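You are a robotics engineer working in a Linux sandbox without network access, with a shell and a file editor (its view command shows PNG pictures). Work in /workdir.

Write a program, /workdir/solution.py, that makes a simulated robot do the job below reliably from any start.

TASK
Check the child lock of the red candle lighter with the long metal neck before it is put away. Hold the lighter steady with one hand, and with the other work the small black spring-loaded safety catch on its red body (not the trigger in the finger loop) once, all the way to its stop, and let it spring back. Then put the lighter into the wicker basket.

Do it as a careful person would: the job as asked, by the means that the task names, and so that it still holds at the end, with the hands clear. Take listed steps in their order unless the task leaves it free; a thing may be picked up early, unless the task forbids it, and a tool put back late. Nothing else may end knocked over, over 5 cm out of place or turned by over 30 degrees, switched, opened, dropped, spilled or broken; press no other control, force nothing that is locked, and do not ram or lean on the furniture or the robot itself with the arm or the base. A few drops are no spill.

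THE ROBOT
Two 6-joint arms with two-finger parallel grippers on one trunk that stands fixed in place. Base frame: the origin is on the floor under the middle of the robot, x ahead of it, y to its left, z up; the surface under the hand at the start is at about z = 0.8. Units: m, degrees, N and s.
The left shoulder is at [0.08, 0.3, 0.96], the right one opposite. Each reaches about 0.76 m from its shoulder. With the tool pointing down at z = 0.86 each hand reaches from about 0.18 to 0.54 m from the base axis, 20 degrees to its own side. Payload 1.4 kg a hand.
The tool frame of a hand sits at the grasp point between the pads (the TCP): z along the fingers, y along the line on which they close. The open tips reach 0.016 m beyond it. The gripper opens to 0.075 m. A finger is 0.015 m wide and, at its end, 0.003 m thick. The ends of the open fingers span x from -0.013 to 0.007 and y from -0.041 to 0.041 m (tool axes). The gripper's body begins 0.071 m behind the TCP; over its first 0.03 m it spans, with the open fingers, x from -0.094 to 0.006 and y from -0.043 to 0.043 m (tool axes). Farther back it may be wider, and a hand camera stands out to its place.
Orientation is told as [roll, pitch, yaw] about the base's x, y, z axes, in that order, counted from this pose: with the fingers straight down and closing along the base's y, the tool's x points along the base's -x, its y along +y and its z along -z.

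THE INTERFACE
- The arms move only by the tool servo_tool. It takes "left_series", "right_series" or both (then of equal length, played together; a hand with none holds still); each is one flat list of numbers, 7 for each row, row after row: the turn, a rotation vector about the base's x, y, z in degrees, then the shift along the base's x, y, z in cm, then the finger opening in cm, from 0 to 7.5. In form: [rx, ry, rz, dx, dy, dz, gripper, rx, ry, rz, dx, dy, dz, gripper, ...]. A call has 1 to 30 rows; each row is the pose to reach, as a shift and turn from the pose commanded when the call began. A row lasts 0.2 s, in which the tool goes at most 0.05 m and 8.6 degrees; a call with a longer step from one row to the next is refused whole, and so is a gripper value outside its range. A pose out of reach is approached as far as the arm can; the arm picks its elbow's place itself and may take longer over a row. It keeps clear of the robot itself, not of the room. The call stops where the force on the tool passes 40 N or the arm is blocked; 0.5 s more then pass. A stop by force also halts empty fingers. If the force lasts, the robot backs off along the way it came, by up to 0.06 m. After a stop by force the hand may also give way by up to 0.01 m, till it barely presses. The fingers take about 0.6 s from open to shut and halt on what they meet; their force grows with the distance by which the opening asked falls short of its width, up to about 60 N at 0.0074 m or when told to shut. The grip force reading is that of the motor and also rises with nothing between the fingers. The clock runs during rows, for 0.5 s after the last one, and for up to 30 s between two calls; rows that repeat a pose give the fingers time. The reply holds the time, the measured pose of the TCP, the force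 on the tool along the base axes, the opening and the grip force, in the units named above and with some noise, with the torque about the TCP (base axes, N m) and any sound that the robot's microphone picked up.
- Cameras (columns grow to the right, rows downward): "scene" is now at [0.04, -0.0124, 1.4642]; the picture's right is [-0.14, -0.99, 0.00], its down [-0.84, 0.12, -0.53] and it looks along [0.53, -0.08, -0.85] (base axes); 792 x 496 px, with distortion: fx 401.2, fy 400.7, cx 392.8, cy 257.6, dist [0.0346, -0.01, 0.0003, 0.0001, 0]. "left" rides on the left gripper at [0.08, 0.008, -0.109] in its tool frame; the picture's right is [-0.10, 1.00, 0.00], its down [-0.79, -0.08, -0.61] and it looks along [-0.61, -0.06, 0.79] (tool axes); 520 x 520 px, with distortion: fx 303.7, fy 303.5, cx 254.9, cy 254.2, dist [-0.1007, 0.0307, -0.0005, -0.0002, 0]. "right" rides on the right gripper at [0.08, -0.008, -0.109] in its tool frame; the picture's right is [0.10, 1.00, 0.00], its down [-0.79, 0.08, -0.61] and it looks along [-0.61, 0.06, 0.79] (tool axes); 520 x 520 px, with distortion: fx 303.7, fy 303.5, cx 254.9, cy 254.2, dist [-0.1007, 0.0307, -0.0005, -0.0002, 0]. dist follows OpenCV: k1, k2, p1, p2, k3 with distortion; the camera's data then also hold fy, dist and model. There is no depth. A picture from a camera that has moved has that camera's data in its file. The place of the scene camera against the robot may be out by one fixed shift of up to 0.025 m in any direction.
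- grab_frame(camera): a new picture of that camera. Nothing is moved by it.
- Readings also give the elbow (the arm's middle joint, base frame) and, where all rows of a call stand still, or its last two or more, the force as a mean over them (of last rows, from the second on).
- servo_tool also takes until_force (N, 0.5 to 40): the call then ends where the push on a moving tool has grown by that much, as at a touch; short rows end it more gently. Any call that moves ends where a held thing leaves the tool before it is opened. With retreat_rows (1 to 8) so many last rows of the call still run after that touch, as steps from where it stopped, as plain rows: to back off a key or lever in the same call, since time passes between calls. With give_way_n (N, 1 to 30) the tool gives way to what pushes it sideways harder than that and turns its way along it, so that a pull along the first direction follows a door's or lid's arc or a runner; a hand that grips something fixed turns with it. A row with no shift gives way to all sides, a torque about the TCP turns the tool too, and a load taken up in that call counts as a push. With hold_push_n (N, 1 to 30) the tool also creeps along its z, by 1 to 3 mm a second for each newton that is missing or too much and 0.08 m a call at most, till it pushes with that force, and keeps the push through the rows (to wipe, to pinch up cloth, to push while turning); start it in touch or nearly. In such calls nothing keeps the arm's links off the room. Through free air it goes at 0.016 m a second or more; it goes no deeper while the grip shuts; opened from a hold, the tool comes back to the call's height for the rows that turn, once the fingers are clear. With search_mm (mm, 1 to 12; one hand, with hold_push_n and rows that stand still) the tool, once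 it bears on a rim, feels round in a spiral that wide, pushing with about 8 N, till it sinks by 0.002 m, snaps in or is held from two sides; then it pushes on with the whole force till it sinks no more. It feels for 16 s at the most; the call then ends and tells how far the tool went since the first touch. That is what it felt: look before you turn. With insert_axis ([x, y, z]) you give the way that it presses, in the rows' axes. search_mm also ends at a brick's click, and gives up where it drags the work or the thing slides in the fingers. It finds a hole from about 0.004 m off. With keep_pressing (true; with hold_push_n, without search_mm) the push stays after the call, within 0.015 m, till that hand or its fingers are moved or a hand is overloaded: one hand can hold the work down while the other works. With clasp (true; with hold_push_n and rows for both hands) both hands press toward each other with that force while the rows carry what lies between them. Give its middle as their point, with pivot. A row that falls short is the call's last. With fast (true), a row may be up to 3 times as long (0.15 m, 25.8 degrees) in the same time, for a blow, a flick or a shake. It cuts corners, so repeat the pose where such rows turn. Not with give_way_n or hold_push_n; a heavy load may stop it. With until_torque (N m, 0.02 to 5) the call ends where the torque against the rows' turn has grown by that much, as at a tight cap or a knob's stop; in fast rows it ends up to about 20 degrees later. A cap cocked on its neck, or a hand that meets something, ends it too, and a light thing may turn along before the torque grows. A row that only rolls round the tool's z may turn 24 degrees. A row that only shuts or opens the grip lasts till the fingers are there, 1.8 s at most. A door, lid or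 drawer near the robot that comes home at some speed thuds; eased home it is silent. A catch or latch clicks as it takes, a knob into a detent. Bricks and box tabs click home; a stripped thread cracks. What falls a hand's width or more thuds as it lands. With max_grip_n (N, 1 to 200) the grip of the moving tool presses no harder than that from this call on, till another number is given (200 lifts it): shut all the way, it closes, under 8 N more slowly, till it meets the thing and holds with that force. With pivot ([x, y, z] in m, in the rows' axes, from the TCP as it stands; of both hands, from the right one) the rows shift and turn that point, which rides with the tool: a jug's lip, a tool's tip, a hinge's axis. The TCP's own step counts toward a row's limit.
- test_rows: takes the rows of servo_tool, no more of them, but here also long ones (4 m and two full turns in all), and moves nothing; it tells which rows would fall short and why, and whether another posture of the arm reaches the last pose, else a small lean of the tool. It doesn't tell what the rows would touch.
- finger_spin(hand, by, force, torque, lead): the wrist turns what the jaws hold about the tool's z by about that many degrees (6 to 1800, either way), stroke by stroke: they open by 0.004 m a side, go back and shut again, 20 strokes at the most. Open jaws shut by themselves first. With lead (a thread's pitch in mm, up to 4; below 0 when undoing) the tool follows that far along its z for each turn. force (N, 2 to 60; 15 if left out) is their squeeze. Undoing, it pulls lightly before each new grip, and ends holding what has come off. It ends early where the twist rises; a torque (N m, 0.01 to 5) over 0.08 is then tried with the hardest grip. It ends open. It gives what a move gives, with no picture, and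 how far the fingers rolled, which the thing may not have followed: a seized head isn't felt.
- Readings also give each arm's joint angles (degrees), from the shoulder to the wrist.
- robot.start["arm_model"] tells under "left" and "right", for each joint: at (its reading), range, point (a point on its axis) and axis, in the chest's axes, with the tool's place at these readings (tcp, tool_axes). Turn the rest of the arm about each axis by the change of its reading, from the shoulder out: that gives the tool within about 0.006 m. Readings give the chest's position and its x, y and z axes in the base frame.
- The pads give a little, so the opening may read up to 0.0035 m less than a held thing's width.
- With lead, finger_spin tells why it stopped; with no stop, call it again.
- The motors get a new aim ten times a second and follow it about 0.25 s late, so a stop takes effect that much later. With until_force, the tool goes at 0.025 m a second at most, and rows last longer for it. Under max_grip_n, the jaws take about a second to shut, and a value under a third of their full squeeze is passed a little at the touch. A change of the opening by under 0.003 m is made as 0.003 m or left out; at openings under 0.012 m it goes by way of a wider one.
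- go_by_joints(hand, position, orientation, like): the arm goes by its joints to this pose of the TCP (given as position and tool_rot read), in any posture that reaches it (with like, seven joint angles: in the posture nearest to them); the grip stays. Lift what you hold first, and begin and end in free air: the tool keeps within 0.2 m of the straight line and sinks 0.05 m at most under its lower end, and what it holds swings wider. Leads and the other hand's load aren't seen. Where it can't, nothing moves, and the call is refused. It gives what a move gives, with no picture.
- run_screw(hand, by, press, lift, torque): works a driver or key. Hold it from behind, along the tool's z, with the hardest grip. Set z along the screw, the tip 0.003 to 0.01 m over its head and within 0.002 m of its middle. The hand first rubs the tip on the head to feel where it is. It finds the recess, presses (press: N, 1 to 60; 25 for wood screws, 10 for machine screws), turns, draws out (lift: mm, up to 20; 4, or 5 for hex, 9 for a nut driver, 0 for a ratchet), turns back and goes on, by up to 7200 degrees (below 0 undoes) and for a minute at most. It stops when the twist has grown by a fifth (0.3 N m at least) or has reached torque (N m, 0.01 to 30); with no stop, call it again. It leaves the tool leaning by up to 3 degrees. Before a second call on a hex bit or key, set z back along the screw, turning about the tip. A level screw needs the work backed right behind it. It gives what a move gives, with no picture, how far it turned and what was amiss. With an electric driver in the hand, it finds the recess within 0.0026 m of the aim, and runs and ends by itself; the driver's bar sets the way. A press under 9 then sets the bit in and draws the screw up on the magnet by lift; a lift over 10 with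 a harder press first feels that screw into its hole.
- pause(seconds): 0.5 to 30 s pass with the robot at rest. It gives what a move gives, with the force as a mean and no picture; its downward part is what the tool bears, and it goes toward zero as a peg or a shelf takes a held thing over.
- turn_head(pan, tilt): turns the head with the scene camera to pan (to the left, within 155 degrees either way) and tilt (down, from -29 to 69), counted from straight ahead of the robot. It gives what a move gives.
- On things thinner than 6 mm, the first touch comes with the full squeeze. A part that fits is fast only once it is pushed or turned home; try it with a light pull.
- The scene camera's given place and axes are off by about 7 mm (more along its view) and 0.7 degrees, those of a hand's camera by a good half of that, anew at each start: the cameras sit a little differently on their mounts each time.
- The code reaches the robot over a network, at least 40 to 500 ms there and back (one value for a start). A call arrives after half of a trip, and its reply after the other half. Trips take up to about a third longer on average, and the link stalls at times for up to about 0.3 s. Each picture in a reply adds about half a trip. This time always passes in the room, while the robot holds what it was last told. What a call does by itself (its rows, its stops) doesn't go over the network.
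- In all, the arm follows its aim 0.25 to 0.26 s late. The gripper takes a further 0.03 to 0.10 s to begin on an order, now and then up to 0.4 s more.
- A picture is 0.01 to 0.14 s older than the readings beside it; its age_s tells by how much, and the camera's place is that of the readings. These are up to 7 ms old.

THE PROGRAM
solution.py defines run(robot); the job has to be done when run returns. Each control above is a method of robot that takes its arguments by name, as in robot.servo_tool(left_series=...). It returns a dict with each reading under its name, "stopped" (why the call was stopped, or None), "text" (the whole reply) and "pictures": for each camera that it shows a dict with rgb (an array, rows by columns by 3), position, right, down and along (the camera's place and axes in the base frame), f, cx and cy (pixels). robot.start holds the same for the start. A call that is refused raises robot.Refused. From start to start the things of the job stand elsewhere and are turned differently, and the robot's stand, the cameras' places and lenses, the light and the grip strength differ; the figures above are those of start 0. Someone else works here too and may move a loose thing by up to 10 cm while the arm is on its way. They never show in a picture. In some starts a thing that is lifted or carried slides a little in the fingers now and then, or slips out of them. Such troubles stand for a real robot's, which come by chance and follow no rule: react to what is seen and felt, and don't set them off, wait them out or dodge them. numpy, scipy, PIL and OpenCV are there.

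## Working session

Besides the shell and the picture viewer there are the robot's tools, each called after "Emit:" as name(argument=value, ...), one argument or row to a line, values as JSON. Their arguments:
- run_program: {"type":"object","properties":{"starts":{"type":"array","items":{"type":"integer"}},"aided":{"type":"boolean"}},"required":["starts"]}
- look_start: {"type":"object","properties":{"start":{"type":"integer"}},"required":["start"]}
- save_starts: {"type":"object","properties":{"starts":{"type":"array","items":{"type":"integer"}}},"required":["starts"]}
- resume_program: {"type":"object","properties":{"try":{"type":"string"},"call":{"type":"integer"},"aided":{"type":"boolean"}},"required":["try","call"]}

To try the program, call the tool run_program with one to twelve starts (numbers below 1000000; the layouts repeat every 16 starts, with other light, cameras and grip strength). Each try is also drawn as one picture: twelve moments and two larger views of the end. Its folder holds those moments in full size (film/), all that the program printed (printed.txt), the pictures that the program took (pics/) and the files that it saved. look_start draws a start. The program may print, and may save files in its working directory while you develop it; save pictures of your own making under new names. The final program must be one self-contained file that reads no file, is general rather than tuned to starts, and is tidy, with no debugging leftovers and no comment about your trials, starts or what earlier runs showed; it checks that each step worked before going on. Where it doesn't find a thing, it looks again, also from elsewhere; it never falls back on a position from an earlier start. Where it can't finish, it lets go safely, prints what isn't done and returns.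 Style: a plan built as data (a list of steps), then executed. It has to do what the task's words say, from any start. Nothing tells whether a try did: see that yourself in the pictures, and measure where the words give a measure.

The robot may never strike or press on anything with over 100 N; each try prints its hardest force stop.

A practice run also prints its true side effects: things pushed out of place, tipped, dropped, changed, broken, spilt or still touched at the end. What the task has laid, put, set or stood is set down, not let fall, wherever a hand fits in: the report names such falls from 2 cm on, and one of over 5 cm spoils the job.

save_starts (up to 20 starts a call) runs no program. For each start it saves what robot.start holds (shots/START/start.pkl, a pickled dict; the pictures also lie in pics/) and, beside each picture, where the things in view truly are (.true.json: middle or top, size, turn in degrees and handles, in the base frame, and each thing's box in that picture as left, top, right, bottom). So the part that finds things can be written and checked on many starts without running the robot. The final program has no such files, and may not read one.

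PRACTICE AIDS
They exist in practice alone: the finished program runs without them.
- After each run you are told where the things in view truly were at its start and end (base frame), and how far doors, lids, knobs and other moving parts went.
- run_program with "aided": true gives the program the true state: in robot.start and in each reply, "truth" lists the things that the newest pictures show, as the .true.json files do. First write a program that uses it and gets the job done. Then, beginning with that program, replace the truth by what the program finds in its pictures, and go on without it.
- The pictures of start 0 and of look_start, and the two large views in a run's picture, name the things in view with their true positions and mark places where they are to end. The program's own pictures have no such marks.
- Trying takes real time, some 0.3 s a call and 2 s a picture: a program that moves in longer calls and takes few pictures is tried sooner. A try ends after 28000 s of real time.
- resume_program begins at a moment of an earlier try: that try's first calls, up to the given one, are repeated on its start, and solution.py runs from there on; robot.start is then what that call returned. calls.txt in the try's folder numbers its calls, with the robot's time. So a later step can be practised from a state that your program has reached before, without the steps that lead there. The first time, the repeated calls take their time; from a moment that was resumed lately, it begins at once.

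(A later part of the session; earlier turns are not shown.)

```bash
cd /workdir && wc -l src/*.py && cat src/10_head.py src/15_dbg.py src/20_vision.py
```

```text
  152 src/10_head.py
    3 src/15_dbg.py
  247 src/20_vision.py
   88 src/22_basket.py
   10 src/23_table.py
  102 src/30_arm.py
  246 src/40_grasps.py
  103 src/50_motion.py
  361 src/60_job.py
   50 src/90_run.py
 1362 total
"""Check the child lock of the candle lighter, then lay the lighter in the wicker basket.

One hand holds the lighter on the table by its neck. The other sets one fingertip behind the safety catch
and one in front of the body and closes, which slides the catch to its stop; it then opens, and the catch
springs back. The lighter is taken by its neck, carried to the basket and set down on the basket's floor.
The scene camera finds the things; the hands' cameras steer the fingers and check each result.

Lengths are in metres and angles in radians, unless a name or a comment says otherwise.
"""
import functools
import itertools
from dataclasses import dataclass, replace
from typing import Callable

import cv2
import numpy as np
from scipy import ndimage
from scipy.optimize import least_squares
from scipy.spatial.distance import cdist
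from scipy.spatial.transform import Rotation

HANDS = ("left", "right")
SIDE = {"left": 1, "right": -1}
UP = np.array([0.0, 0.0, 1.0])
TABLE_Z = 0.8
OPEN = 0.075
FINGERTIP = np.array([0.0058, 0.0, 0.0163])
FINGERTIP_HALF_THICKNESS = 0.002
# Cross-sections of a finger: tool z, the least tool x, and the thickness.
FINGER_SECTIONS = ((0.016, -0.004, 0.003), (0.0, -0.02, 0.007), (-0.02, -0.045, 0.016), (-0.048, -0.09, 0.026))

# The lighter's frame: origin where the neck leaves the body, x along the neck, z up, the loop at -y.
BODY_HALF = np.array([0.0517, 0.0133, 0.0105])
BODY_ROUNDING = 0.007
LOOP = np.array([[-57.1, -13.0, 0], [-50.6, -32.8, 0], [-46.3, -37.2, 0],
                 [-10.6, -37.2, 0], [-6.3, -32.8, 0], [-2.2, -13.0, 0]]) / 1000
LOOP_RADIUS = 0.0022
NECK_LENGTH = 0.137
NECK_RADIUS = 0.004
CATCH_CENTRE = np.array([-0.033, 0.0, 0.0123])
CATCH_HALF = np.array([0.006, 0.0051, 0.0021])
CATCH_ROUNDING = 0.0011
CATCH_TRAVEL = 0.012
# The ways in which it can lie, as its roll about the neck and the neck's height; the first has the catch on top.
RESTS = ((0.0, 0.0105), (np.radians(160), 0.015), (np.radians(180), 0.0144), (np.radians(-90), 0.0133))

# Half length and half width of the basket's outside at the rim and at the foot.
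BASKET_RIM = np.array([0.178, 0.122])
BASKET_FOOT = np.array([0.163, 0.104])
BASKET_HEIGHT = 0.13
BASKET_ROUNDING = 0.027
BASKET_WALL = 0.012
BASKET_FLOOR = 0.008


class Trouble(Exception):
    """A step did not have the result that the next one needs."""


# ---------------------------------------------------------------- geometry

def unit(vector):
    return np.asarray(vector, float) / np.linalg.norm(vector)


def turn(rotation_vector):
    return Rotation.from_rotvec(rotation_vector).as_matrix()


def turn_between(start, end):
    return Rotation.from_matrix(end @ start.T).as_rotvec()


def wrap(angle, period=2 * np.pi):
    return (angle + period / 2) % period - period / 2


@dataclass(frozen=True)
class Pose:
    """A frame: its origin p and its axes, the columns of R."""
    p: np.ndarray
    R: np.ndarray

    @classmethod
    def level(cls, x, y, z, yaw):
        return cls(np.array([x, y, z], float), turn(UP * yaw))

    @property
    def yaw(self):
        return np.arctan2(self.R[1, 0], self.R[0, 0])

    def outer(self, points):
        return np.asarray(points) @ self.R.T + self.p

    def inner(self, points):
        return (np.asarray(points) - self.p) @ self.R

    def __matmul__(self, other):
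        return Pose(self.outer(other.p), self.R @ other.R)

    def inverse(self):
        return Pose(-self.p @ self.R, self.R.T)

    def shifted(self, shift):
        return Pose(self.p + shift, self.R)

    def turned(self, rotation_vector, pivot):
        axes = turn(rotation_vector)
        return Pose(pivot + axes @ (self.p - pivot), axes @ self.R)

    def toward(self, other, share):
        return Pose(self.p + share * (other.p - self.p), turn(share * turn_between(self.R, other.R)) @ self.R)


def box_distance(points, half, rounding):
    """Signed distance from points to a rounded box about the origin."""
    beyond = np.abs(points) - (half - rounding)
    return np.linalg.norm(np.maximum(beyond, 0), axis=-1) + np.minimum(beyond.max(-1), 0) - rounding


def red_parts_misses(origin, directions):
    """By how much rays in the lighter's frame pass outside its body and finger loop, or inside them."""
    from_middle = origin + [BODY_HALF[0], 0, 0]
    aim = -directions @ from_middle
    for reach in (0.056, 0.014, 0.0035):
        depths = aim[:, None] + reach * np.linspace(-1, 1, 9)
        distances = box_distance(from_middle + depths[..., None] * directions[:, None], BODY_HALF, BODY_ROUNDING)
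        aim = depths[np.arange(len(aim)), distances.argmin(1)]
    corners = np.cross(directions, (LOOP - origin)[:, None])
    bars = np.diff(corners, axis=0)
    share = np.clip(-(corners[:-1] * bars).sum(-1) / np.maximum((bars ** 2).sum(-1), 1e-12), 0, 1)
    to_loop = np.linalg.norm(corners[:-1] + share[..., None] * bars, axis=-1).min(0) - LOOP_RADIUS
    return np.minimum(distances.min(1), to_loop)


def lying_frame(lighter):
    """The frame with the lighter's origin and heading whose z is up, whichever side the lighter lies on."""
    return Pose.level(*lighter.p, lighter.yaw)


def at_rest(lighter, floor, rest):
    """The lighter with its place and heading kept, lying on a floor in one of the ways it can."""
    roll, height = rest
    return Pose(np.r_[lighter.p[:2], floor + height], turn(UP * lighter.yaw) @ turn([roll, 0, 0]))


def basket_outside(points):
    """How far points in the basket's frame lie outside its wall, at their own height."""
    share = np.clip(points[..., 2:] / BASKET_HEIGHT, 0, 1)
    return box_distance(points[..., :2], BASKET_FOOT + share * (BASKET_RIM - BASKET_FOOT), BASKET_ROUNDING)


DBG_LEVEL = 1  #D
def DBG(*a, level=1):  #D
    if level <= DBG_LEVEL: print('   ', *a)  #D
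# ---------------------------------------------------------------- vision

class View:
    """A picture with the camera that took it."""

    def __init__(self, picture, correction=Pose(np.zeros(3), np.eye(3))):
        self.rgb = picture["rgb"].astype(np.float32)
        axes = np.column_stack([picture[name] for name in ("right", "down", "along")])
        self.pose = correction @ Pose(np.array(picture["position"]), Rotation.from_matrix(axes).as_matrix())
        self.matrix = np.array([[picture["f"], 0, picture["cx"]],
                                [0, picture.get("fy", picture["f"]), picture["cy"]], [0, 0, 1.0]])
        self.dist = np.array(picture.get("dist", np.zeros(5)), float)

    def project(self, points):
        """Pixels of points in the base frame; far outside the picture for those out of view."""
        local = self.pose.inner(points)
        x, y = np.moveaxis(local[..., :2] / np.maximum(local[..., 2:], 1e-6), -1, 0)
        k1, k2, p1, p2, k3 = self.dist
        r2 = np.minimum(x * x + y * y, 3.0)
        gain = 1 + r2 * (k1 + r2 * (k2 + r2 * k3))
        bent = np.stack([x * gain + 2 * p1 * x * y + p2 * (r2 + 2 * x * x),
                         y * gain + p1 * (r2 + 2 * y * y) + 2 * p2 * x * y], -1)
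        return np.where(r2[..., None] < 3.0, bent * np.diag(self.matrix)[:2] + self.matrix[:2, 2], -1e3)

    def rays(self, pixels):
        """Unit directions in the base frame through pixels."""
        flat = cv2.undistortPoints(np.array(pixels, float).reshape(-1, 1, 2), self.matrix, self.dist)[:, 0]
        directions = np.c_[flat, np.ones(len(flat))] @ self.pose.R.T
        return directions / np.linalg.norm(directions, axis=1, keepdims=True)

    def on_plane(self, pixels, height):
        directions = self.rays(pixels)
        return self.pose.p + directions * ((height - self.pose.p[2]) / directions[:, 2:])

    def balanced(self):
        """Red, green and blue, scaled so that the bright, nearly grey surfaces are white."""
        smooth = cv2.GaussianBlur(self.rgb, (0, 0), 0.7)
        colours = smooth[::4, ::4].reshape(-1, 3)
        grey = colours[(np.ptp(colours, axis=1) < 0.3 * colours.max(1)) & (colours.max(1) < 250)]
        bright = grey[grey.sum(1) >= np.percentile(grey.sum(1), 75)] if len(grey) else colours
        return np.moveaxis(smooth / np.maximum(np.median(bright, axis=0), 1), -1, 0)


def sample(image, pixels):
    """Values of a one-channel image at pixels, 0 outside it."""
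    return ndimage.map_coordinates(image, [pixels[..., 1], pixels[..., 0]], order=1)


def find_fingertip(view, expected):
    """The pixel at the very end of the dark finger that points up the picture near the expected one."""
    left, top = np.round(expected).astype(int) - 30
    patch = cv2.GaussianBlur(view.rgb.max(2), (0, 0), 0.8)[top:top + 70, left:left + 60]
    finger, ground = np.percentile(patch, [5, 75])
    dark = patch < (finger + ground) / 2
    labels, _ = ndimage.label(dark)
    bottom = labels[-1][labels[-1] > 0]
    if ground < 1.8 * finger or not len(bottom):
        return None
    shape = labels == np.bincount(bottom).argmax()
    first = np.argmax(shape.any(1))
    if not 6 < first < 54 or shape[first + 5].sum() > 18 or shape[first + 12].sum() > 28:
        return None
    cover = np.clip((ground - patch) / (ground - finger), 0, 1) * ndimage.binary_dilation(shape, iterations=2)
    end = cover[first - 2:first + 5]
    column = (end.sum(0) @ np.arange(60)) / end.sum()
    rows_covered = end[:, int(round(column)) - 1:int(round(column)) + 2].mean(1).sum()
    return np.array([left + column, top + first + 4.5 - rows_covered])


def mount_error(view, tool, gap):
    """How far the hand camera sits from its given place, in tool axes, told from the open fingertips."""
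    tips = tool.outer([FINGERTIP + [0, side * (gap / 2 + FINGERTIP_HALF_THICKNESS), 0] for side in (-1, 1)])
    seen = [find_fingertip(view, pixel) for pixel in view.project(tips)]
    if any(pixel is None for pixel in seen):
        return None
    fit = least_squares(lambda shift: (view.project(tips - tool.R @ shift) - seen).ravel(), np.zeros(3), x_scale=1e-3)
    return fit.x if np.abs(fit.fun).max() < 2.5 and np.linalg.norm(fit.x) < 0.015 else None


def finger_mask(view, tool, gap):
    """The pixels that a hand's own fingers may cover in its camera."""
    mask = np.zeros(view.rgb.shape[:2], np.uint8)
    for side, (near, far) in itertools.product((-1, 1), zip(FINGER_SECTIONS, FINGER_SECTIONS[1:])):
        corners = [[x, side * (gap / 2 + y), z] for z, back, thickness in (near, far)
                   for x in (0.0065, back) for y in (0, thickness)]
        cv2.fillConvexPoly(mask, cv2.convexHull(np.round(view.project(tool.outer(corners))).astype(np.int32)), 1)
    rail = view.project(tool.outer([[-0.01, -0.04, -0.05], [-0.01, 0.04, -0.05]]))
    mask[int(rail[:, 1].min()):] = 1
    return ndimage.binary_dilation(mask, iterations=3)


class RedParts:
    """What a view shows of dark red things: their mask, and sub-pixel points on their outline."""

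    def __init__(self, view, hidden=None):
        red, green, blue = view.balanced()
        self.view = view
        self.hidden = np.zeros(red.shape, bool) if hidden is None else hidden
        self.brightness = red
        self.strength = np.clip(red + blue - 2 * green, 0, None)
        bluish = blue > 0.95 * green - 0.015
        core = bluish & (red > 1.55 * green) & (red > 1.25 * blue) & (self.strength > 0.03 + 0.18 * red)
        fringe = bluish & (red > 1.18 * green) & (red > 1.08 * blue) & (self.strength > 0.015 + 0.15 * red)
        self.mask = ndimage.binary_propagation(ndimage.binary_opening(core, np.ones((2, 2))), mask=fringe)

    def outline(self, near):
        """Pixels where the red ends within the mask `near`, and the brightness just beyond each."""
        contours, _ = cv2.findContours((self.mask & near).astype(np.uint8), cv2.RETR_LIST, cv2.CHAIN_APPROX_NONE)
        if not contours:
            return np.zeros((0, 2)), np.zeros(0)
        pixels = np.vstack(contours)[:, 0].astype(float)
        soft = cv2.GaussianBlur(self.mask.astype(np.float32), (0, 0), 1.2)
        outward = -np.stack([sample(slope, pixels) for slope in np.gradient(soft)[::-1]], -1)
        outward /= np.maximum(np.linalg.norm(outward, axis=1, keepdims=True), 1e-6)
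        steps = np.arange(-3.5, 3.6, 0.5)
        across = pixels[:, None] + steps[:, None] * outward[:, None]
        profile = sample(self.strength, across)
        inside, outside = profile[:, :8].max(1), profile[:, -3:].mean(1)
        level = (inside + outside) / 2
        last = len(steps) - 1 - np.argmax(profile[:, ::-1] >= level[:, None], axis=1)
        rows, after = np.arange(len(pixels)), np.minimum(last + 1, len(steps) - 1)
        drop = np.maximum(profile[rows, last] - profile[rows, after], 1e-6)
        reach = steps[last] + 0.5 * np.clip((profile[rows, last] - level) / drop, 0, 1)
        free = sample((~self.hidden).astype(np.float32), across).min(1) > 0.99
        good = free & (outside < 0.45 * inside) & (last < after)
        beyond = sample(self.brightness, across[:, -1]) / np.maximum(sample(self.brightness, across[:, 3]), 1e-6)
        return (pixels + reach[:, None] * outward)[good], beyond[good]


@functools.lru_cache
def lighter_template(yaw, roll, cell):
    """A weight for each cell of a map about the body's middle: for it on the red parts, against it beside them."""
    offsets = np.arange(-26, 27) * cell
    cells = np.stack(np.broadcast_arrays(offsets[:, None], offsets[None, :], -10.0), -1).reshape(-1, 3)
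    axes = turn(UP * yaw) @ turn([roll, 0, 0])
    misses = red_parts_misses(UP @ axes * 10 - [BODY_HALF[0], 0, 0], cells @ axes / 10).reshape(53, 53)
    template = np.where(misses < 0.002, 1.0, np.where((misses > 0.006) & (misses < 0.016), -0.6, 0.0))
    return (template / (template > 0).sum()).astype(np.float32)


def rough_lighter_poses(red, floor, rests):
    """Poses, best first, at which the lighter's outline from above covers the red seen just over a floor."""
    cell = 0.003
    xs, ys = np.arange(0.10, 0.90, cell), np.arange(-0.50, 0.50, cell)
    grid = np.stack(np.broadcast_arrays(xs[:, None], ys[None, :], floor + BODY_HALF[2] + 0.002), -1)
    pixels = red.view.project(grid)
    open_view = sample((~red.hidden).astype(np.float32), pixels)
    evidence = (sample(red.mask.astype(np.float32), pixels) * 1.25 - 0.25) * open_view
    found = []
    for rest, yaw in itertools.product(rests, np.radians(np.arange(0, 360, 6))):
        score = cv2.filter2D(evidence, -1, lighter_template(yaw, rest[0], cell))
        middle = Pose.level(*grid[np.unravel_index(score.argmax(), score.shape)], yaw)
        found.append((score.max(), at_rest(middle.shifted(middle.R[:, 0] * BODY_HALF[0]), floor, rest)))
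    found.sort(key=lambda item: -item[0])
    poses = []
    for score, pose in found:
        unlike = all(abs(wrap(pose.yaw - other.yaw)) > 0.6 or pose.p[2] != other.p[2] for other in poses)
        if score > max(0.25, 0.5 * found[0][0]) and unlike:
            poses.append(pose)
    return poses[:2 * len(rests)]


@dataclass(frozen=True)
class Sighting:
    """The lighter as the view has it, the further turn that the camera truly has, and the pose that follows."""
    seen: Pose
    twist: np.ndarray
    pose: Pose
    quality: float


def fit_lighter(red, guess, spreads, pivot):
    """Fits the outline of the red parts, allowing for a camera that is turned a little about the pivot.

    The spreads tell how far the guess's height, its yaw and the camera's turn may be off.
    """
    view = red.view
    box = np.array(list(itertools.product((-0.125, 0.02), (-0.06, 0.035), (-0.02, 0.02))))
    near = np.zeros(red.mask.shape, np.uint8)
    cv2.fillConvexPoly(near, cv2.convexHull(np.round(view.project(guess.outer(box))).astype(np.int32)), 1)
    pixels, beyond = red.outline(near > 0)
    if len(pixels) < 40:
        return Sighting(guess, np.zeros(3), guess, 0.0)
    every = max(1, len(pixels) // 220)
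    directions, on_light = view.rays(pixels[::every]), beyond[::every] > 0.8
    pixel_size = np.linalg.norm(guess.p - view.pose.p) / view.matrix[0, 0]

    def poses_of(values):
        pose = Pose(guess.p + values[:3], turn(UP * values[3]) @ guess.R)
        return pose.turned(-values[4:], pivot), pose

    def misses(values):
        seen, _ = poses_of(values)
        return red_parts_misses(seen.inner(view.pose.p), directions @ seen.R) / pixel_size

    def residuals(values, tolerance):
        miss = misses(values) / tolerance
        priors = np.r_[values[2] / spreads[0], values[3] / spreads[1], values[4:] / spreads[2]]
        return np.r_[np.where(on_light, 0.5, 0.25) * miss / np.sqrt(1 + miss ** 2 / 2), priors]

    values = np.zeros(7)
    for tolerance in (6.0, 2.0, 0.7):
        values = least_squares(residuals, values, args=(tolerance,), x_scale=[1e-3] * 3 + [1e-2] * 4,
                               max_nfev=12, ftol=1e-3).x
    close = np.abs(misses(values)) < 0.85 + 0.0003 / pixel_size
    quality = np.average(close, weights=np.where(on_light, 1.0, 0.2))
    seen, pose = poses_of(values)
    return Sighting(seen, values[4:], pose, quality)


def best_sighting(red, guesses, spreads, pivot):
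    """The best of the fits that start from these guesses, or None if none is good."""
    sightings = [fit_lighter(red, guess, spreads, pivot) for guess in guesses]
    return max((one for one in sightings if one.quality > 0.6), key=lambda one: one.quality, default=None)


def find_lighter(red, guesses):
    """The lighter's pose near one of these guesses in a view from afar, or None."""
    sighting = best_sighting(red, guesses, (0.001, 1.0, 0.001), red.view.pose.p)
    return sighting and sighting.pose


def red_share(red, lighter, along, across):
    """The share of red in what a view shows of a strip along the lighter; None if it shows too little."""
    strip = np.stack(np.broadcast_arrays(along[:, None], [-across, 0, across], 0.004), -1).reshape(-1, 3)
    pixels = red.view.project(lighter.outer(strip))
    showing = pixels[sample((~red.hidden).astype(np.float32), pixels) > 0.99]
    return sample(red.mask.astype(np.float32), showing).mean() if len(showing) > 9 else None


def shows_neck_at(red, lighter, along):
    """Whether a view agrees with this pose: red along the body, and none at this place on the neck."""
    body = red_share(red, lighter, np.r_[-0.095:-0.045:0.004, -0.02:-0.006:0.002], 0.007)
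    neck = red_share(red, lighter, along + np.r_[0:0.02:0.002], 0.003)
    DBG('shows', body, neck)  #D
    return (body is None or body > 0.25) and (neck is None or neck < 0.25)


def catch_travel(red, lighter):
    """How far the catch's front edge stands ahead of its place of rest, or None where it doesn't show."""
    rest, top = CATCH_CENTRE[0] + CATCH_HALF[0], CATCH_CENTRE[2] + CATCH_HALF[2] - CATCH_ROUNDING / 2
    along = np.arange(-0.009, rest - 0.005, -0.0002)
    points = np.stack(np.broadcast_arrays(along[:, None], np.linspace(-0.003, 0.003, 5), top), -1)
    profile = sample(red.strength, red.view.project(lighter.outer(points))).mean(1)
    level = profile[:20].max() / 2
    dark = np.nonzero((profile < level) & (np.arange(len(along)) > profile[:20].argmax()))[0]
    return along[dark[0]] - rest if level > 0.04 and len(dark) else None
```

```bash
cd /workdir && cat src/22_basket.py src/23_table.py src/30_arm.py
```

```text
def wicker_mask(view):
    """The pixels of the largest tan, woven patch in a view."""
    red, green, blue = view.balanced()
    tan = cv2.GaussianBlur((red - blue) / np.maximum(red + blue, 0.05), (0, 0), 1.0) > 0.2
    tan &= cv2.GaussianBlur(green - blue - 0.25 * (red - blue), (0, 0), 1.0) > 0
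    labels, count = ndimage.label(ndimage.binary_opening(ndimage.binary_closing(tan, iterations=2), iterations=3))
    if not count:
        return np.zeros(tan.shape, bool)
    weave = np.abs(red - cv2.GaussianBlur(red, (0, 0), 3.0)) > 0.03
    return ndimage.binary_fill_holes(labels == 1 + np.argmax(ndimage.sum(weave, labels, range(1, count + 1))))


def hull_outline(mask):
    """Pixels of a mask's outline that lie on its convex hull, clear of the picture's border."""
    contours, _ = cv2.findContours(mask.astype(np.uint8), cv2.RETR_EXTERNAL, cv2.CHAIN_APPROX_NONE)
    if not contours:
        return np.zeros((0, 2))
    pixels = np.vstack(contours)[:, 0]
    hull = cv2.convexHull(pixels)
    free = ndimage.binary_erosion(np.ones_like(mask), iterations=6)
    return np.array([pixel for pixel in pixels[::4].astype(float) if free[int(pixel[1]), int(pixel[0])]
                     and cv2.pointPolygonTest(hull, tuple(pixel), True) < 4]).reshape(-1, 2)


def basket_misses(basket, origin, directions):
    """By how much rays pass outside the basket's silhouette, or inside it."""
    origin, directions = basket.inner(origin), directions @ basket.R
    heights = np.linspace(0.004, BASKET_HEIGHT - BASKET_WALL / 2, 12)
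    depths = (heights - origin[2]) / np.minimum(directions[:, 2:], -1e-3)
    return basket_outside(origin + depths[..., None] * directions[:, None]).min(1) * np.abs(directions[:, 2])


def basket_agreement(basket, origin, directions):
    return np.mean(np.abs(basket_misses(basket, origin, directions)) < 0.005)


def fit_basket(view, pixels, guess, spreads):
    """Fits the silhouette to outline pixels, from a guess whose x, y, z and yaw are off by about `spreads`."""
    directions = view.rays(pixels)

    def unpack(values):
        return Pose(guess.p + values[:3], turn(UP * values[3]) @ guess.R)

    def residuals(values, tolerance):
        miss = basket_misses(unpack(values), view.pose.p, directions) / tolerance
        return np.r_[0.5 * miss / np.sqrt(1 + miss ** 2 / 2), values / spreads]

    values = np.zeros(4)
    for tolerance in (0.03, 0.008, 0.003):
        values = least_squares(residuals, values, args=(tolerance,), x_scale=[1e-3] * 3 + [1e-2], max_nfev=15).x
    return unpack(values), basket_agreement(unpack(values), view.pose.p, directions)


def find_basket(view):
    """The pose of the middle of the basket's foot in a view that shows most of it, or None."""
    mask = wicker_mask(view)
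    pixels = hull_outline(mask)
    if len(pixels) < 50:
        return None
    x, y = view.on_plane([np.argwhere(mask).mean(0)[::-1]], TABLE_Z + BASKET_HEIGHT / 2)[0, :2]
    fits = [fit_basket(view, pixels, Pose.level(x, y, TABLE_Z, yaw), [0.1, 0.1, 0.015, 1.0])
            for yaw in np.radians([0, 45, 90, 135])]
    basket, quality = max(fits, key=lambda fit: fit[1])
    return basket if quality > 0.7 else None


def follow_basket(view, basket, spheres):
    """The basket's pose in a view in which these spheres may hide part of it: as before, unless it has moved."""
    pixels = hull_outline(wicker_mask(view))
    if len(pixels):
        toward = spheres[:, :3] - view.pose.p
        beside = np.linalg.norm(np.cross(view.rays(pixels)[:, None], toward), axis=-1) - spheres[:, 3]
        pixels = pixels[beside.min(1) > 0.012]
    if len(pixels) < 25:
        return basket
    guesses = [basket] + [basket.shifted(basket.R[:, 0] * along) for along in (-0.06, 0.06)]
    moved, quality = max((fit_basket(view, pixels, guess, [0.1, 0.1, 0.001, 0.1]) for guess in guesses),
                         key=lambda fit: fit[1])
    before = basket_agreement(basket, view.pose.p, view.rays(pixels))
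    DBG('basket', len(pixels), 'agrees %.2f refit %.2f' % (before, quality), (moved.p - basket.p) * 1000)  #D
    return moved if quality > max(0.7, before + 0.15) else basket


def in_basket(basket, lighter):
    """Whether the lighter's body lies within the basket's walls."""
    return bool(np.all(basket_outside(basket.inner(lighter.outer([[-0.08, 0, 0], [-0.02, 0, 0]]))) < 0))


def find_table_edge(view, place, height):
    """The x at which the light table top ends between a place on it and the robot."""
    xs = np.arange(place[0], place[0] - 0.25, -0.002)
    grid = np.stack(np.broadcast_arrays(xs[:, None], place[1] + np.linspace(-0.26, 0.26, 53), height), -1)
    brightness = np.log(np.maximum(sample(view.rgb.mean(2), view.project(grid)), 1))
    drop = np.median(brightness[:-5] - brightness[5:], axis=1)
    sharp = np.nonzero(drop > 0.2)[0]
    return xs[sharp[0] + 3] if len(sharp) else xs[-1]


# ---------------------------------------------------------------- the arms and the room they need

SHOULDER = np.array([0.06, 0.3, 0.96])
SHOULDER_OFFSET, UPPER_ARM, FOREARM, WRIST_LINK = 0.02, 0.264, 0.2522, 0.074
ELBOW_OFFSET = np.radians(13.76)
WRIST_IN_TOOL = np.array([-0.044, 0.0, -0.1663])
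JOINT_RANGES = np.radians([[-148, 173], [-88, 118], [2, 175], [-88, 88], [2, 178], [-118, 118]])


def arm_plane(swing):
    """The outward direction and the normal of the upright plane in which an arm bends."""
    return np.array([np.cos(swing), np.sin(swing), 0]), np.array([-np.sin(swing), np.cos(swing), 0])


def joint_angles(hand, tool):
    """The six joint angles for a tool pose, and about how far the tool may move before a joint is at its end."""
    side = SIDE[hand]
    wrist = tool.outer(WRIST_IN_TOOL) - SHOULDER * [1, side, 1]
    swing = np.arctan2(wrist[1], wrist[0])
    outward, normal = arm_plane(swing)
    fingers = tool.R[:, 2]
    pitch = np.arctan2(fingers @ outward, fingers[2]) % (2 * np.pi)
    out, up = wrist @ outward - SHOULDER_OFFSET - WRIST_LINK * np.sin(pitch), wrist[2] - WRIST_LINK * np.cos(pitch)
    cosine = (out ** 2 + up ** 2 - UPPER_ARM ** 2 - FOREARM ** 2) / (2 * UPPER_ARM * FOREARM)
    bend = np.arccos(np.clip(cosine, -1, 1))
    lift = np.arctan2(out, up) - np.arctan2(FOREARM * np.sin(bend), UPPER_ARM + FOREARM * np.cos(bend))
    elbow = bend + ELBOW_OFFSET
    unrolled = np.cos(pitch) * outward - np.sin(pitch) * UP
    roll = np.arctan2(-tool.R[:, 1] @ unrolled, tool.R[:, 0] @ unrolled)
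    angles = np.array([-side * swing, lift, elbow, pitch - lift - elbow,
                       np.pi / 2 + side * np.arcsin(np.clip(fingers @ normal, -1, 1)), -side * roll])
    to_limit = np.min([angles - JOINT_RANGES[:, 0], JOINT_RANGES[:, 1] - angles])
    return angles, min(0.15 * to_limit, 1.5 * (UPPER_ARM + FOREARM - np.hypot(out, up)))


def arm_posture(hand, angles):
    """The tool pose, the places of shoulder, elbow, forearm's end and wrist, and the wrist's hinge axis."""
    side = SIDE[hand]
    outward, normal = arm_plane(-side * angles[0])
    pitch = angles[1:4].sum()
    links = [np.sin(angle) * outward + np.cos(angle) * UP
             for angle in (angles[1], angles[1] + angles[2] - ELBOW_OFFSET, pitch)]
    joints = np.cumsum([SHOULDER * [1, side, 1] + SHOULDER_OFFSET * outward,
                        UPPER_ARM * links[0], FOREARM * links[1], WRIST_LINK * links[2]], axis=0)
    aside, roll = side * (angles[4] - np.pi / 2), -side * angles[5]
    hinge = np.cos(pitch) * outward - np.sin(pitch) * UP
    fingers = np.cos(aside) * links[2] + np.sin(aside) * normal
    across = np.cos(aside) * normal - np.sin(aside) * links[2]
    axes = np.column_stack([np.cos(roll) * hinge + np.sin(roll) * across,
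                            np.cos(roll) * across - np.sin(roll) * hinge, fingers])
    return Pose(joints[3] - axes @ WRIST_IN_TOOL, axes), joints, hinge


def chain(start, end, radius, count):
    """Spheres, as rows of x, y, z and radius, along a line."""
    share = np.arange(count)[:, None] / (count - 1)
    return np.hstack([np.add(start, share * np.subtract(end, start)), np.full_like(share, radius)])


def placed(spheres, pose):
    return np.hstack([pose.outer(spheres[:, :3]), spheres[:, 3:]])


@functools.lru_cache
def gripper_spheres(hand, gap):
    """Spheres in the tool frame that cover the fingers, their rail, the motor and the camera."""
    parts = [chain([-0.044, 0, -0.105], WRIST_IN_TOOL, 0.03, 4),
             chain([0.0, 0, -0.1], [0.08, 0.008 * SIDE[hand], -0.112], 0.012, 5),
             chain([0.08, 0.008 * SIDE[hand], -0.112], [0.086, 0.008 * SIDE[hand], -0.122], 0.018, 2)]
    for side in (-1, 1):
        for z, back, thickness in FINGER_SECTIONS:
            y = side * min(gap / 2 + thickness / 2, 0.04)
            parts.append(chain([0.006 - thickness / 2, y, z - thickness / 2],
                               [back + thickness / 2, y, z - thickness / 2], thickness / 2, 4))
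        parts += [chain([-0.005, side * 0.031, z], [-0.082, side * 0.031, z], 0.014, 5) for z in (-0.063, -0.089)]
    return np.vstack(parts)


def arm_spheres(hand, tool, gap):
    """Spheres in the base frame that cover an arm with its gripper."""
    _, joints, hinge = arm_posture(hand, joint_angles(hand, tool)[0])
    return np.vstack([placed(gripper_spheres(hand, round(gap, 3)), tool),
                      chain(joints[0], joints[1], 0.05, 6), chain(joints[1], joints[2], 0.047, 8),
                      chain(joints[3], joints[3] - 0.055 * hinge, 0.036, 3)])


LIGHTER_SPHERES = np.vstack([chain([-0.092, 0, 0], [-0.011, 0, 0], 0.0135, 6),
                             chain([-0.047, -0.034, 0], [-0.01, -0.034, 0], 0.004, 3),
                             chain([0.0, 0, 0], [NECK_LENGTH, 0, 0], NECK_RADIUS, 9)])


def basket_clearance(basket, spheres):
    points = basket.inner(spheres[:, :3])
    aside = np.abs(basket_outside(points) + BASKET_WALL / 2)
    above = np.maximum(points[:, 2] - (BASKET_HEIGHT - BASKET_WALL / 2), 0)
    return np.min(np.hypot(aside, above) - BASKET_WALL / 2 - spheres[:, 3])


def mutual_clearance(some, others):
    return np.min(cdist(some[:, :3], others[:, :3]) - some[:, 3:] - others[:, 3])
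```

```bash
cd /workdir && cat src/40_grasps.py src/50_motion.py
```

```text
# ---------------------------------------------------------------- grasps and ways

FINGERTIPS_MIDDLE = np.array([0.002, 0.0, 0.016])
NECK_OPENING = 0.04
RELEASE_OPENING = 0.028
PINCH_OPENING = 0.054
HOVER = 0.06
# Points of the lighter that belong over the table: the body's end, its middle of weight and the neck's held part.
SUPPORTED = np.array([[-0.095, 0, 0], [-0.03, 0, 0], [0.115, 0, 0]])


def fingertips_at(point, axes):
    return Pose(np.array(point) - axes @ FINGERTIPS_MIDDLE, axes)


def neck_grasp(along, facing, pitch, roll=0.0):
    """Fingers astride the neck with their tips on the table, in the frame of the lighter as it lies.

    The camera is on the side of the neck's tip for facing 1, on the side of the body for -1.
    """
    axes = turn([roll, 0, 0]) @ turn([0, pitch, 0]) @ np.diag([facing, -facing, -1.0])
    return fingertips_at([along, 0, -BODY_HALF[2]], axes)


def catch_grasp(facing):
    """One fingertip on the body behind the catch, the other just over the neck in front of the body."""
    axes = turn([0, np.radians(8.5), 0]) @ np.array([[0, facing, 0], [facing, 0, 0], [0, 0, -1.0]])
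    return fingertips_at([-0.02, 0, 0.009], axes)


def optimise(slacks, spreads, wanted, starts=None):
    """Values, small against their spreads, that bring all slacks up to the wanted one: cost, values, least slack."""
    def residuals(values):
        return np.r_[np.maximum(wanted - slacks(values), 0) / 0.005, values / spreads]

    start = min(starts or [np.zeros(len(spreads))], key=lambda values: np.linalg.norm(residuals(values)))
    fit = least_squares(residuals, start, x_scale=spreads, max_nfev=30, ftol=1e-3)
    return fit.cost, fit.x, slacks(fit.x).min()


@dataclass(frozen=True)
class Room:
    """What a hand has to keep clear of: its joints' ends, the basket and the other arm.

    `twist` and `shift` lead from the tool's pose as it is read to its true one.
    """
    hand: str
    twist: np.ndarray
    shift: np.ndarray
    basket: Pose
    other_arm: np.ndarray = None

    def joints(self, tool):
        return joint_angles(self.hand, tool.turned(-self.twist, tool.p).shifted(-self.shift))

    def spheres(self, tool, gap):
        return arm_spheres(self.hand, tool.shifted(-self.shift), gap) + [*self.shift, 0]

    def slacks(self, tool, gap, load=None):
        """The distances left at a tool pose; `load` is the pose of the held lighter in the tool's frame."""
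        spheres = self.spheres(tool, gap)
        slacks = [self.joints(tool)[1], basket_clearance(self.basket, spheres)]
        if load is not None:
            slacks.append(basket_clearance(self.basket, placed(LIGHTER_SPHERES, tool @ load)) + 0.005)
        if self.other_arm is not None:
            slacks.append(mutual_clearance(spheres, self.other_arm))
        return np.array(slacks)


def steps_between(start, end):
    return max(1, int(np.ceil(max(np.linalg.norm(end.p - start.p) / 0.03,
                                  np.linalg.norm(turn_between(start.R, end.R)) / np.radians(6)))))


def line(start, end, count=None):
    count = count or steps_between(start, end)
    return [start.toward(end, step / count) for step in range(1, count + 1)]


def within_reach(room, tool):
    """The tool pose, with the fingers leaning outward as far as the arm needs to reach it with ease."""
    _, normal = arm_plane(-SIDE[room.hand] * room.joints(tool)[0][0])
    leaning = [tool.turned(-normal * lean, tool.p) for lean in np.radians(np.arange(0, 45, 4))]
    return max(leaning, key=lambda pose: min(room.joints(pose)[1], 0.025))


def sweep(room, start, end):
    """A straight way on which the tool turns the way round that the wrist allows."""
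    first, last = room.joints(start)[0], room.joints(end)[0]
    marks = []
    for share in np.linspace(0, 1, min(steps_between(start, end), 4) + 1)[1:-1]:
        axes = turn(room.twist) @ arm_posture(room.hand, first + share * (last - first))[0].R
        marks.append(within_reach(room, Pose(start.p + share * (end.p - start.p), axes)))
    marks = [start, *marks, end]
    return [pose for before, after in zip(marks, marks[1:]) for pose in line(before, after)]


def rising_places(room, start, end, load):
    """Poses, best first, from which to rise. A load first goes low toward its goal, away from the table's edge."""
    if load is not None:
        ahead = (end.p - start.p) * [1, 1, 0]
        heading = wrap((end @ load).yaw - (start @ load).yaw)
        for share, yaw in itertools.product(np.arange(0.7, -0.25, -0.1), (heading, 0.0)):
            yield within_reach(room, start.turned(yaw * UP, start.p).shifted(share * ahead))
    yield start


def find_way(room, start, end, gap, load=None):
    """Tool poses from start to end, by way of the lowest height that leaves enough room."""
    def slacks(tool):
        lowest = tool.p[2] if load is None else placed(LIGHTER_SPHERES, tool @ load)[:, 2].min()
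        return np.r_[room.slacks(tool, gap, load), lowest - TABLE_Z]

    def spare(way):
        return min(np.min(slacks(pose) - wanted) for pose in way)

    ways = []
    wanted = np.minimum(np.minimum(slacks(start), slacks(end)) - 0.006, 0.022)
    for foot in rising_places(room, start, end, load):
        lead = sweep(room, start, foot)
        if foot is not start and spare(lead) < 0:
            continue
        for height in TABLE_Z + np.array([0.08, 0.12, 0.16, 0.2, 0.24]):
            up, over = (within_reach(room, pose.shifted(max(height - pose.p[2], 0) * UP)) for pose in (foot, end))
            way = lead + line(foot, up) + sweep(room, up, over) + line(over, end)
            ways.append((spare(way), way))
            if ways[-1][0] >= 0:
                return way
    best, way = max(ways, key=lambda item: item[0])
    if best < -0.015:
        raise Trouble(f"the {room.hand} arm has no free way")
    return way


@dataclass(frozen=True)
class Check:
    """Who does what at the check of the catch, and where the lighter lies for it."""
    holder: str
    hold: Pose
    worker: str
    pinch: Pose
    lighter: Pose
    slack: float


def plan_check(rooms, lighter, table_edge, may_move):
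    """The best way for two hands to get at the lighter, where it lies or, if it may be moved, nearby."""
    plans = []
    for (holder, worker), facing in itertools.product(itertools.permutations(HANDS), (1, -1)):
        def arrange(values):
            shift = values[1:] if may_move else np.zeros(3)
            pose = lighter.turned(UP * shift[2], lighter.p).shifted([*shift[:2], 0])
            return Check(holder, neck_grasp(0.115, 1, np.radians(30), values[0]), worker, catch_grasp(facing), pose, 0)

        def slacks(values):
            check = arrange(values)
            hold, pinch = check.lighter @ check.hold, check.lighter @ check.pinch
            beside = replace(rooms[worker], other_arm=rooms[holder].spheres(hold, 0.0))
            return np.r_[rooms[holder].slacks(hold, NECK_OPENING), beside.slacks(pinch, PINCH_OPENING),
                         rooms[worker].slacks(pinch.shifted(HOVER / 2 * UP), PINCH_OPENING)[0] + 0.015,
                         check.lighter.outer(SUPPORTED)[:, 0] - table_edge + [0.02, -0.01, 0.015]]

        cost, values, slack = optimise(slacks, [0.05, 0.03, 0.03, 0.3][:4 if may_move else 1], 0.035)
        plans.append((cost, replace(arrange(values), slack=slack)))
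    return min(plans, key=lambda plan: plan[0])[1]


def plan_shift(rooms, lighter, goal):
    """A hand, and its grasp of the neck, that can slide the lighter to the goal."""
    plans = []
    for hand, facing in itertools.product(HANDS, (1, -1)):
        def grasp_of(values):
            return neck_grasp(0.045 + 0.035 * np.tanh(values[0]), facing, values[1], values[2])

        def slacks(values):
            return np.concatenate([rooms[hand].slacks((pose @ grasp_of(values)).shifted(height * UP), NECK_OPENING)
                                   for pose in (lighter, goal) for height in (0, HOVER)])

        cost, values, slack = optimise(slacks, [1.0, 0.15, 0.08], 0.035)
        plans.append((cost + (facing < 0), slack, hand, grasp_of(values)))
    _, slack, hand, grasp = min(plans, key=lambda plan: plan[0])
    if slack < 0.003:
        raise Trouble("no hand can get at the lighter's neck")
    return hand, grasp


def delivery_poses(basket, load, resting, values):
    """The tool's pose above the basket and the one at which the held lighter meets the basket's floor.

    `resting` is the turn in the basket's frame at which the lighter would lie flat along the basket.
    """
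    along, across, yaw, roll, steepness = values
    axes = turn(UP * yaw) @ turn([roll, 0, 0]) @ resting
    lowest = np.min(LIGHTER_SPHERES[:, :3] @ axes[2] - LIGHTER_SPHERES[:, 3])
    down = basket @ Pose(np.array([along, across, BASKET_FLOOR - lowest]), axes) @ load.inverse()
    way_up = (0.3 + steepness) * UP - (0.7 - steepness) * down.R[:, 2]
    return down.shifted(way_up / way_up[2] * (BASKET_HEIGHT + 0.025)), down


def delivery_slacks(room, load, resting, values):
    above, down = delivery_poses(room.basket, load, resting, values)
    return np.concatenate([room.slacks(above.toward(down, share), RELEASE_OPENING, load)
                           for share in (0.0, 0.3, 0.5, 0.7, 1.0)])


DELIVERY_SPREADS = [0.05, 0.03, 0.3, 0.25, 0.3]
DELIVERY_STARTS = [np.array([along, 0.05 * roll, 0, roll, 0.2])
                   for along in (-0.02, 0.02) for roll in (-0.7, -0.5, -0.25, 0, 0.25, 0.5, 0.7)]


def plan_carry(rooms, lighter):
    """The hand, its grasp near the neck's root and the lighter's turn in the basket that leave the most room."""
    frame, plans = lying_frame(lighter), []
    for hand, facing, heading in itertools.product(HANDS, (1, -1), (0, np.pi)):
        resting = turn(UP * heading) @ frame.R.T @ lighter.R

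        def grasp_of(values):
            return neck_grasp(0.028 if facing > 0 else 0.017, facing, values[0], values[1])

        def slacks(values):
            tool = frame @ grasp_of(values)
            return np.r_[rooms[hand].slacks(tool, NECK_OPENING),
                         rooms[hand].slacks(tool.shifted(HOVER * UP), NECK_OPENING),
                         delivery_slacks(rooms[hand], tool.inverse() @ lighter, resting, values[2:])]

        starts = [np.r_[0, 0, start] for start in DELIVERY_STARTS]
        cost, values, slack = optimise(slacks, [0.12, 0.06] + DELIVERY_SPREADS, 0.03, starts)
        swing = wrap(rooms[hand].basket.yaw + heading - lighter.yaw)
        plans.append((cost + swing ** 2 + 2 * (facing > 0), slack, hand, grasp_of(values), resting))
        DBG('carry', hand, facing, heading, 'cost %.1f slack %.0f' % (cost, slack * 1000), np.round(values, 3), level=2)  #D
    _, slack, hand, grasp, resting = min(plans, key=lambda plan: plan[0])
    if slack < -0.005:
        raise Trouble("no hand can take the lighter from where it lies to the basket's floor")
    return hand, grasp, resting


def plan_delivery(room, load, resting):
    """The tool's poses above the basket and on its floor for the lighter as it now sits in the fingers."""
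    slacks = functools.partial(delivery_slacks, room, load, resting)
    _, values, slack = optimise(slacks, DELIVERY_SPREADS, 0.03, DELIVERY_STARTS)
    DBG('delivery slack %.0f' % (slack * 1000), np.round(values, 3))  #D
    if slack < -0.005:
        raise Trouble("the hand doesn't reach the basket's floor")
    return delivery_poses(room.basket, load, resting, values)


# ---------------------------------------------------------------- moving

class Arm:
    """One arm with its gripper and camera. Its poses are the true ones, as far as sight has corrected them."""

    def __init__(self, robot, hand, readings):
        self.robot, self.hand, self.readings = robot, hand, readings
        self.opening = OPEN
        self.twist, self.shift = np.zeros(3), np.zeros(3)
        self.has_sighted = False
        self.way_out = []
        self.mount = None
        self.learn_mount(robot.start["pictures"][hand])

    @property
    def reading(self):
        axes = Rotation.from_euler("xyz", self.readings[f"{self.hand}_tool_rot"], degrees=True).as_matrix()
        return Pose(np.array(self.readings[f"{self.hand}_position"]), axes @ np.diag([-1.0, 1.0, -1.0]))

    @property
    def tool(self):
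        return self.reading.turned(self.twist, self.reading.p).shifted(self.shift)

    @property
    def gap(self):
        return max(self.readings[f"{self.hand}_finger_gap"], 0.0)

    @property
    def holds_neck(self):
        return self.opening == 0 and NECK_RADIUS < self.gap < 3 * NECK_RADIUS

    def learn_mount(self, picture):
        if self.mount is None and self.gap > 0.03:
            self.mount = mount_error(View(picture), self.reading, self.gap)

    def look(self):
        """A new view from the hand's camera, and the red in it."""
        picture = self.robot.grab_frame(camera=self.hand)["pictures"][self.hand]
        self.learn_mount(picture)
        mounted = self.tool @ Pose(np.zeros(3) if self.mount is None else self.mount, np.eye(3))
        view = View(picture, mounted @ self.reading.inverse())
        return RedParts(view, finger_mask(view, self.tool, self.gap))

    def play(self, way, **options):
        """Sends the tool through these poses; returns why it stopped early, or None."""
        start = self.tool
        for first in range(0, len(way), 24):
            poses = way[first:first + 24]
            rows = [[*np.degrees(turn_between(start.R, pose.R)), *100 * (pose.p - start.p), 100 * self.opening]
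                    for pose in poses]
            try:
                reply = self.robot.servo_tool(**{f"{self.hand}_series": np.ravel(rows).tolist()}, **options)
            except self.robot.Refused as refusal:
                raise Trouble(f"a move of the {self.hand} arm was refused: {refusal}") from refusal
            self.readings.update(reply)
            if reply["stopped"]:
                return reply["stopped"]
            start = poses[-1]
        return None

    def follow(self, way):
        stopped = self.play(way + way[-1:])
        if stopped:
            raise Trouble(f"the {self.hand} arm was {stopped}")

    def move(self, goal):
        self.follow(line(self.tool, goal))

    def slow_line(self, goal, step):
        return line(self.tool, goal, max(int(np.linalg.norm(goal.p - self.tool.p) / step), steps_between(self.tool, goal)))

    def feel_down(self, floor):
        """Sinks slowly toward the pose `floor` and beyond till the hand touches and gets no lower."""
        for _ in range(4):
            height = self.tool.p[2]
            touched = self.play(self.slow_line(floor.shifted(-0.028 * UP), 0.004), until_force=8)
            if not touched or height - self.tool.p[2] < 0.0015:
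                return

    def bear_down(self, floor):
        """Sinks to the pose `floor` and on till the soft arm stays behind its command, then eases off again.

        This works with the arm stretched, where the joints' friction drowns the force of a touch.
        """
        for depth in (0.02, 0.035):
            aim = floor.shifted(-depth * UP)
            self.follow(self.slow_line(aim, 0.008))
            behind = self.tool.p[2] - aim.p[2]
            if behind > 0.008:
                self.move(self.tool.shifted(0.6 * behind * UP))
                return True
        return False

    def set_fingers(self, opening, force=200):
        self.opening = opening
        self.play([self.tool] * 3, max_grip_n=force)

    def back_out(self):
        """Leaves the place of work by the way the hand came."""
        while self.way_out:
            self.play(line(self.tool, self.way_out.pop()))
```

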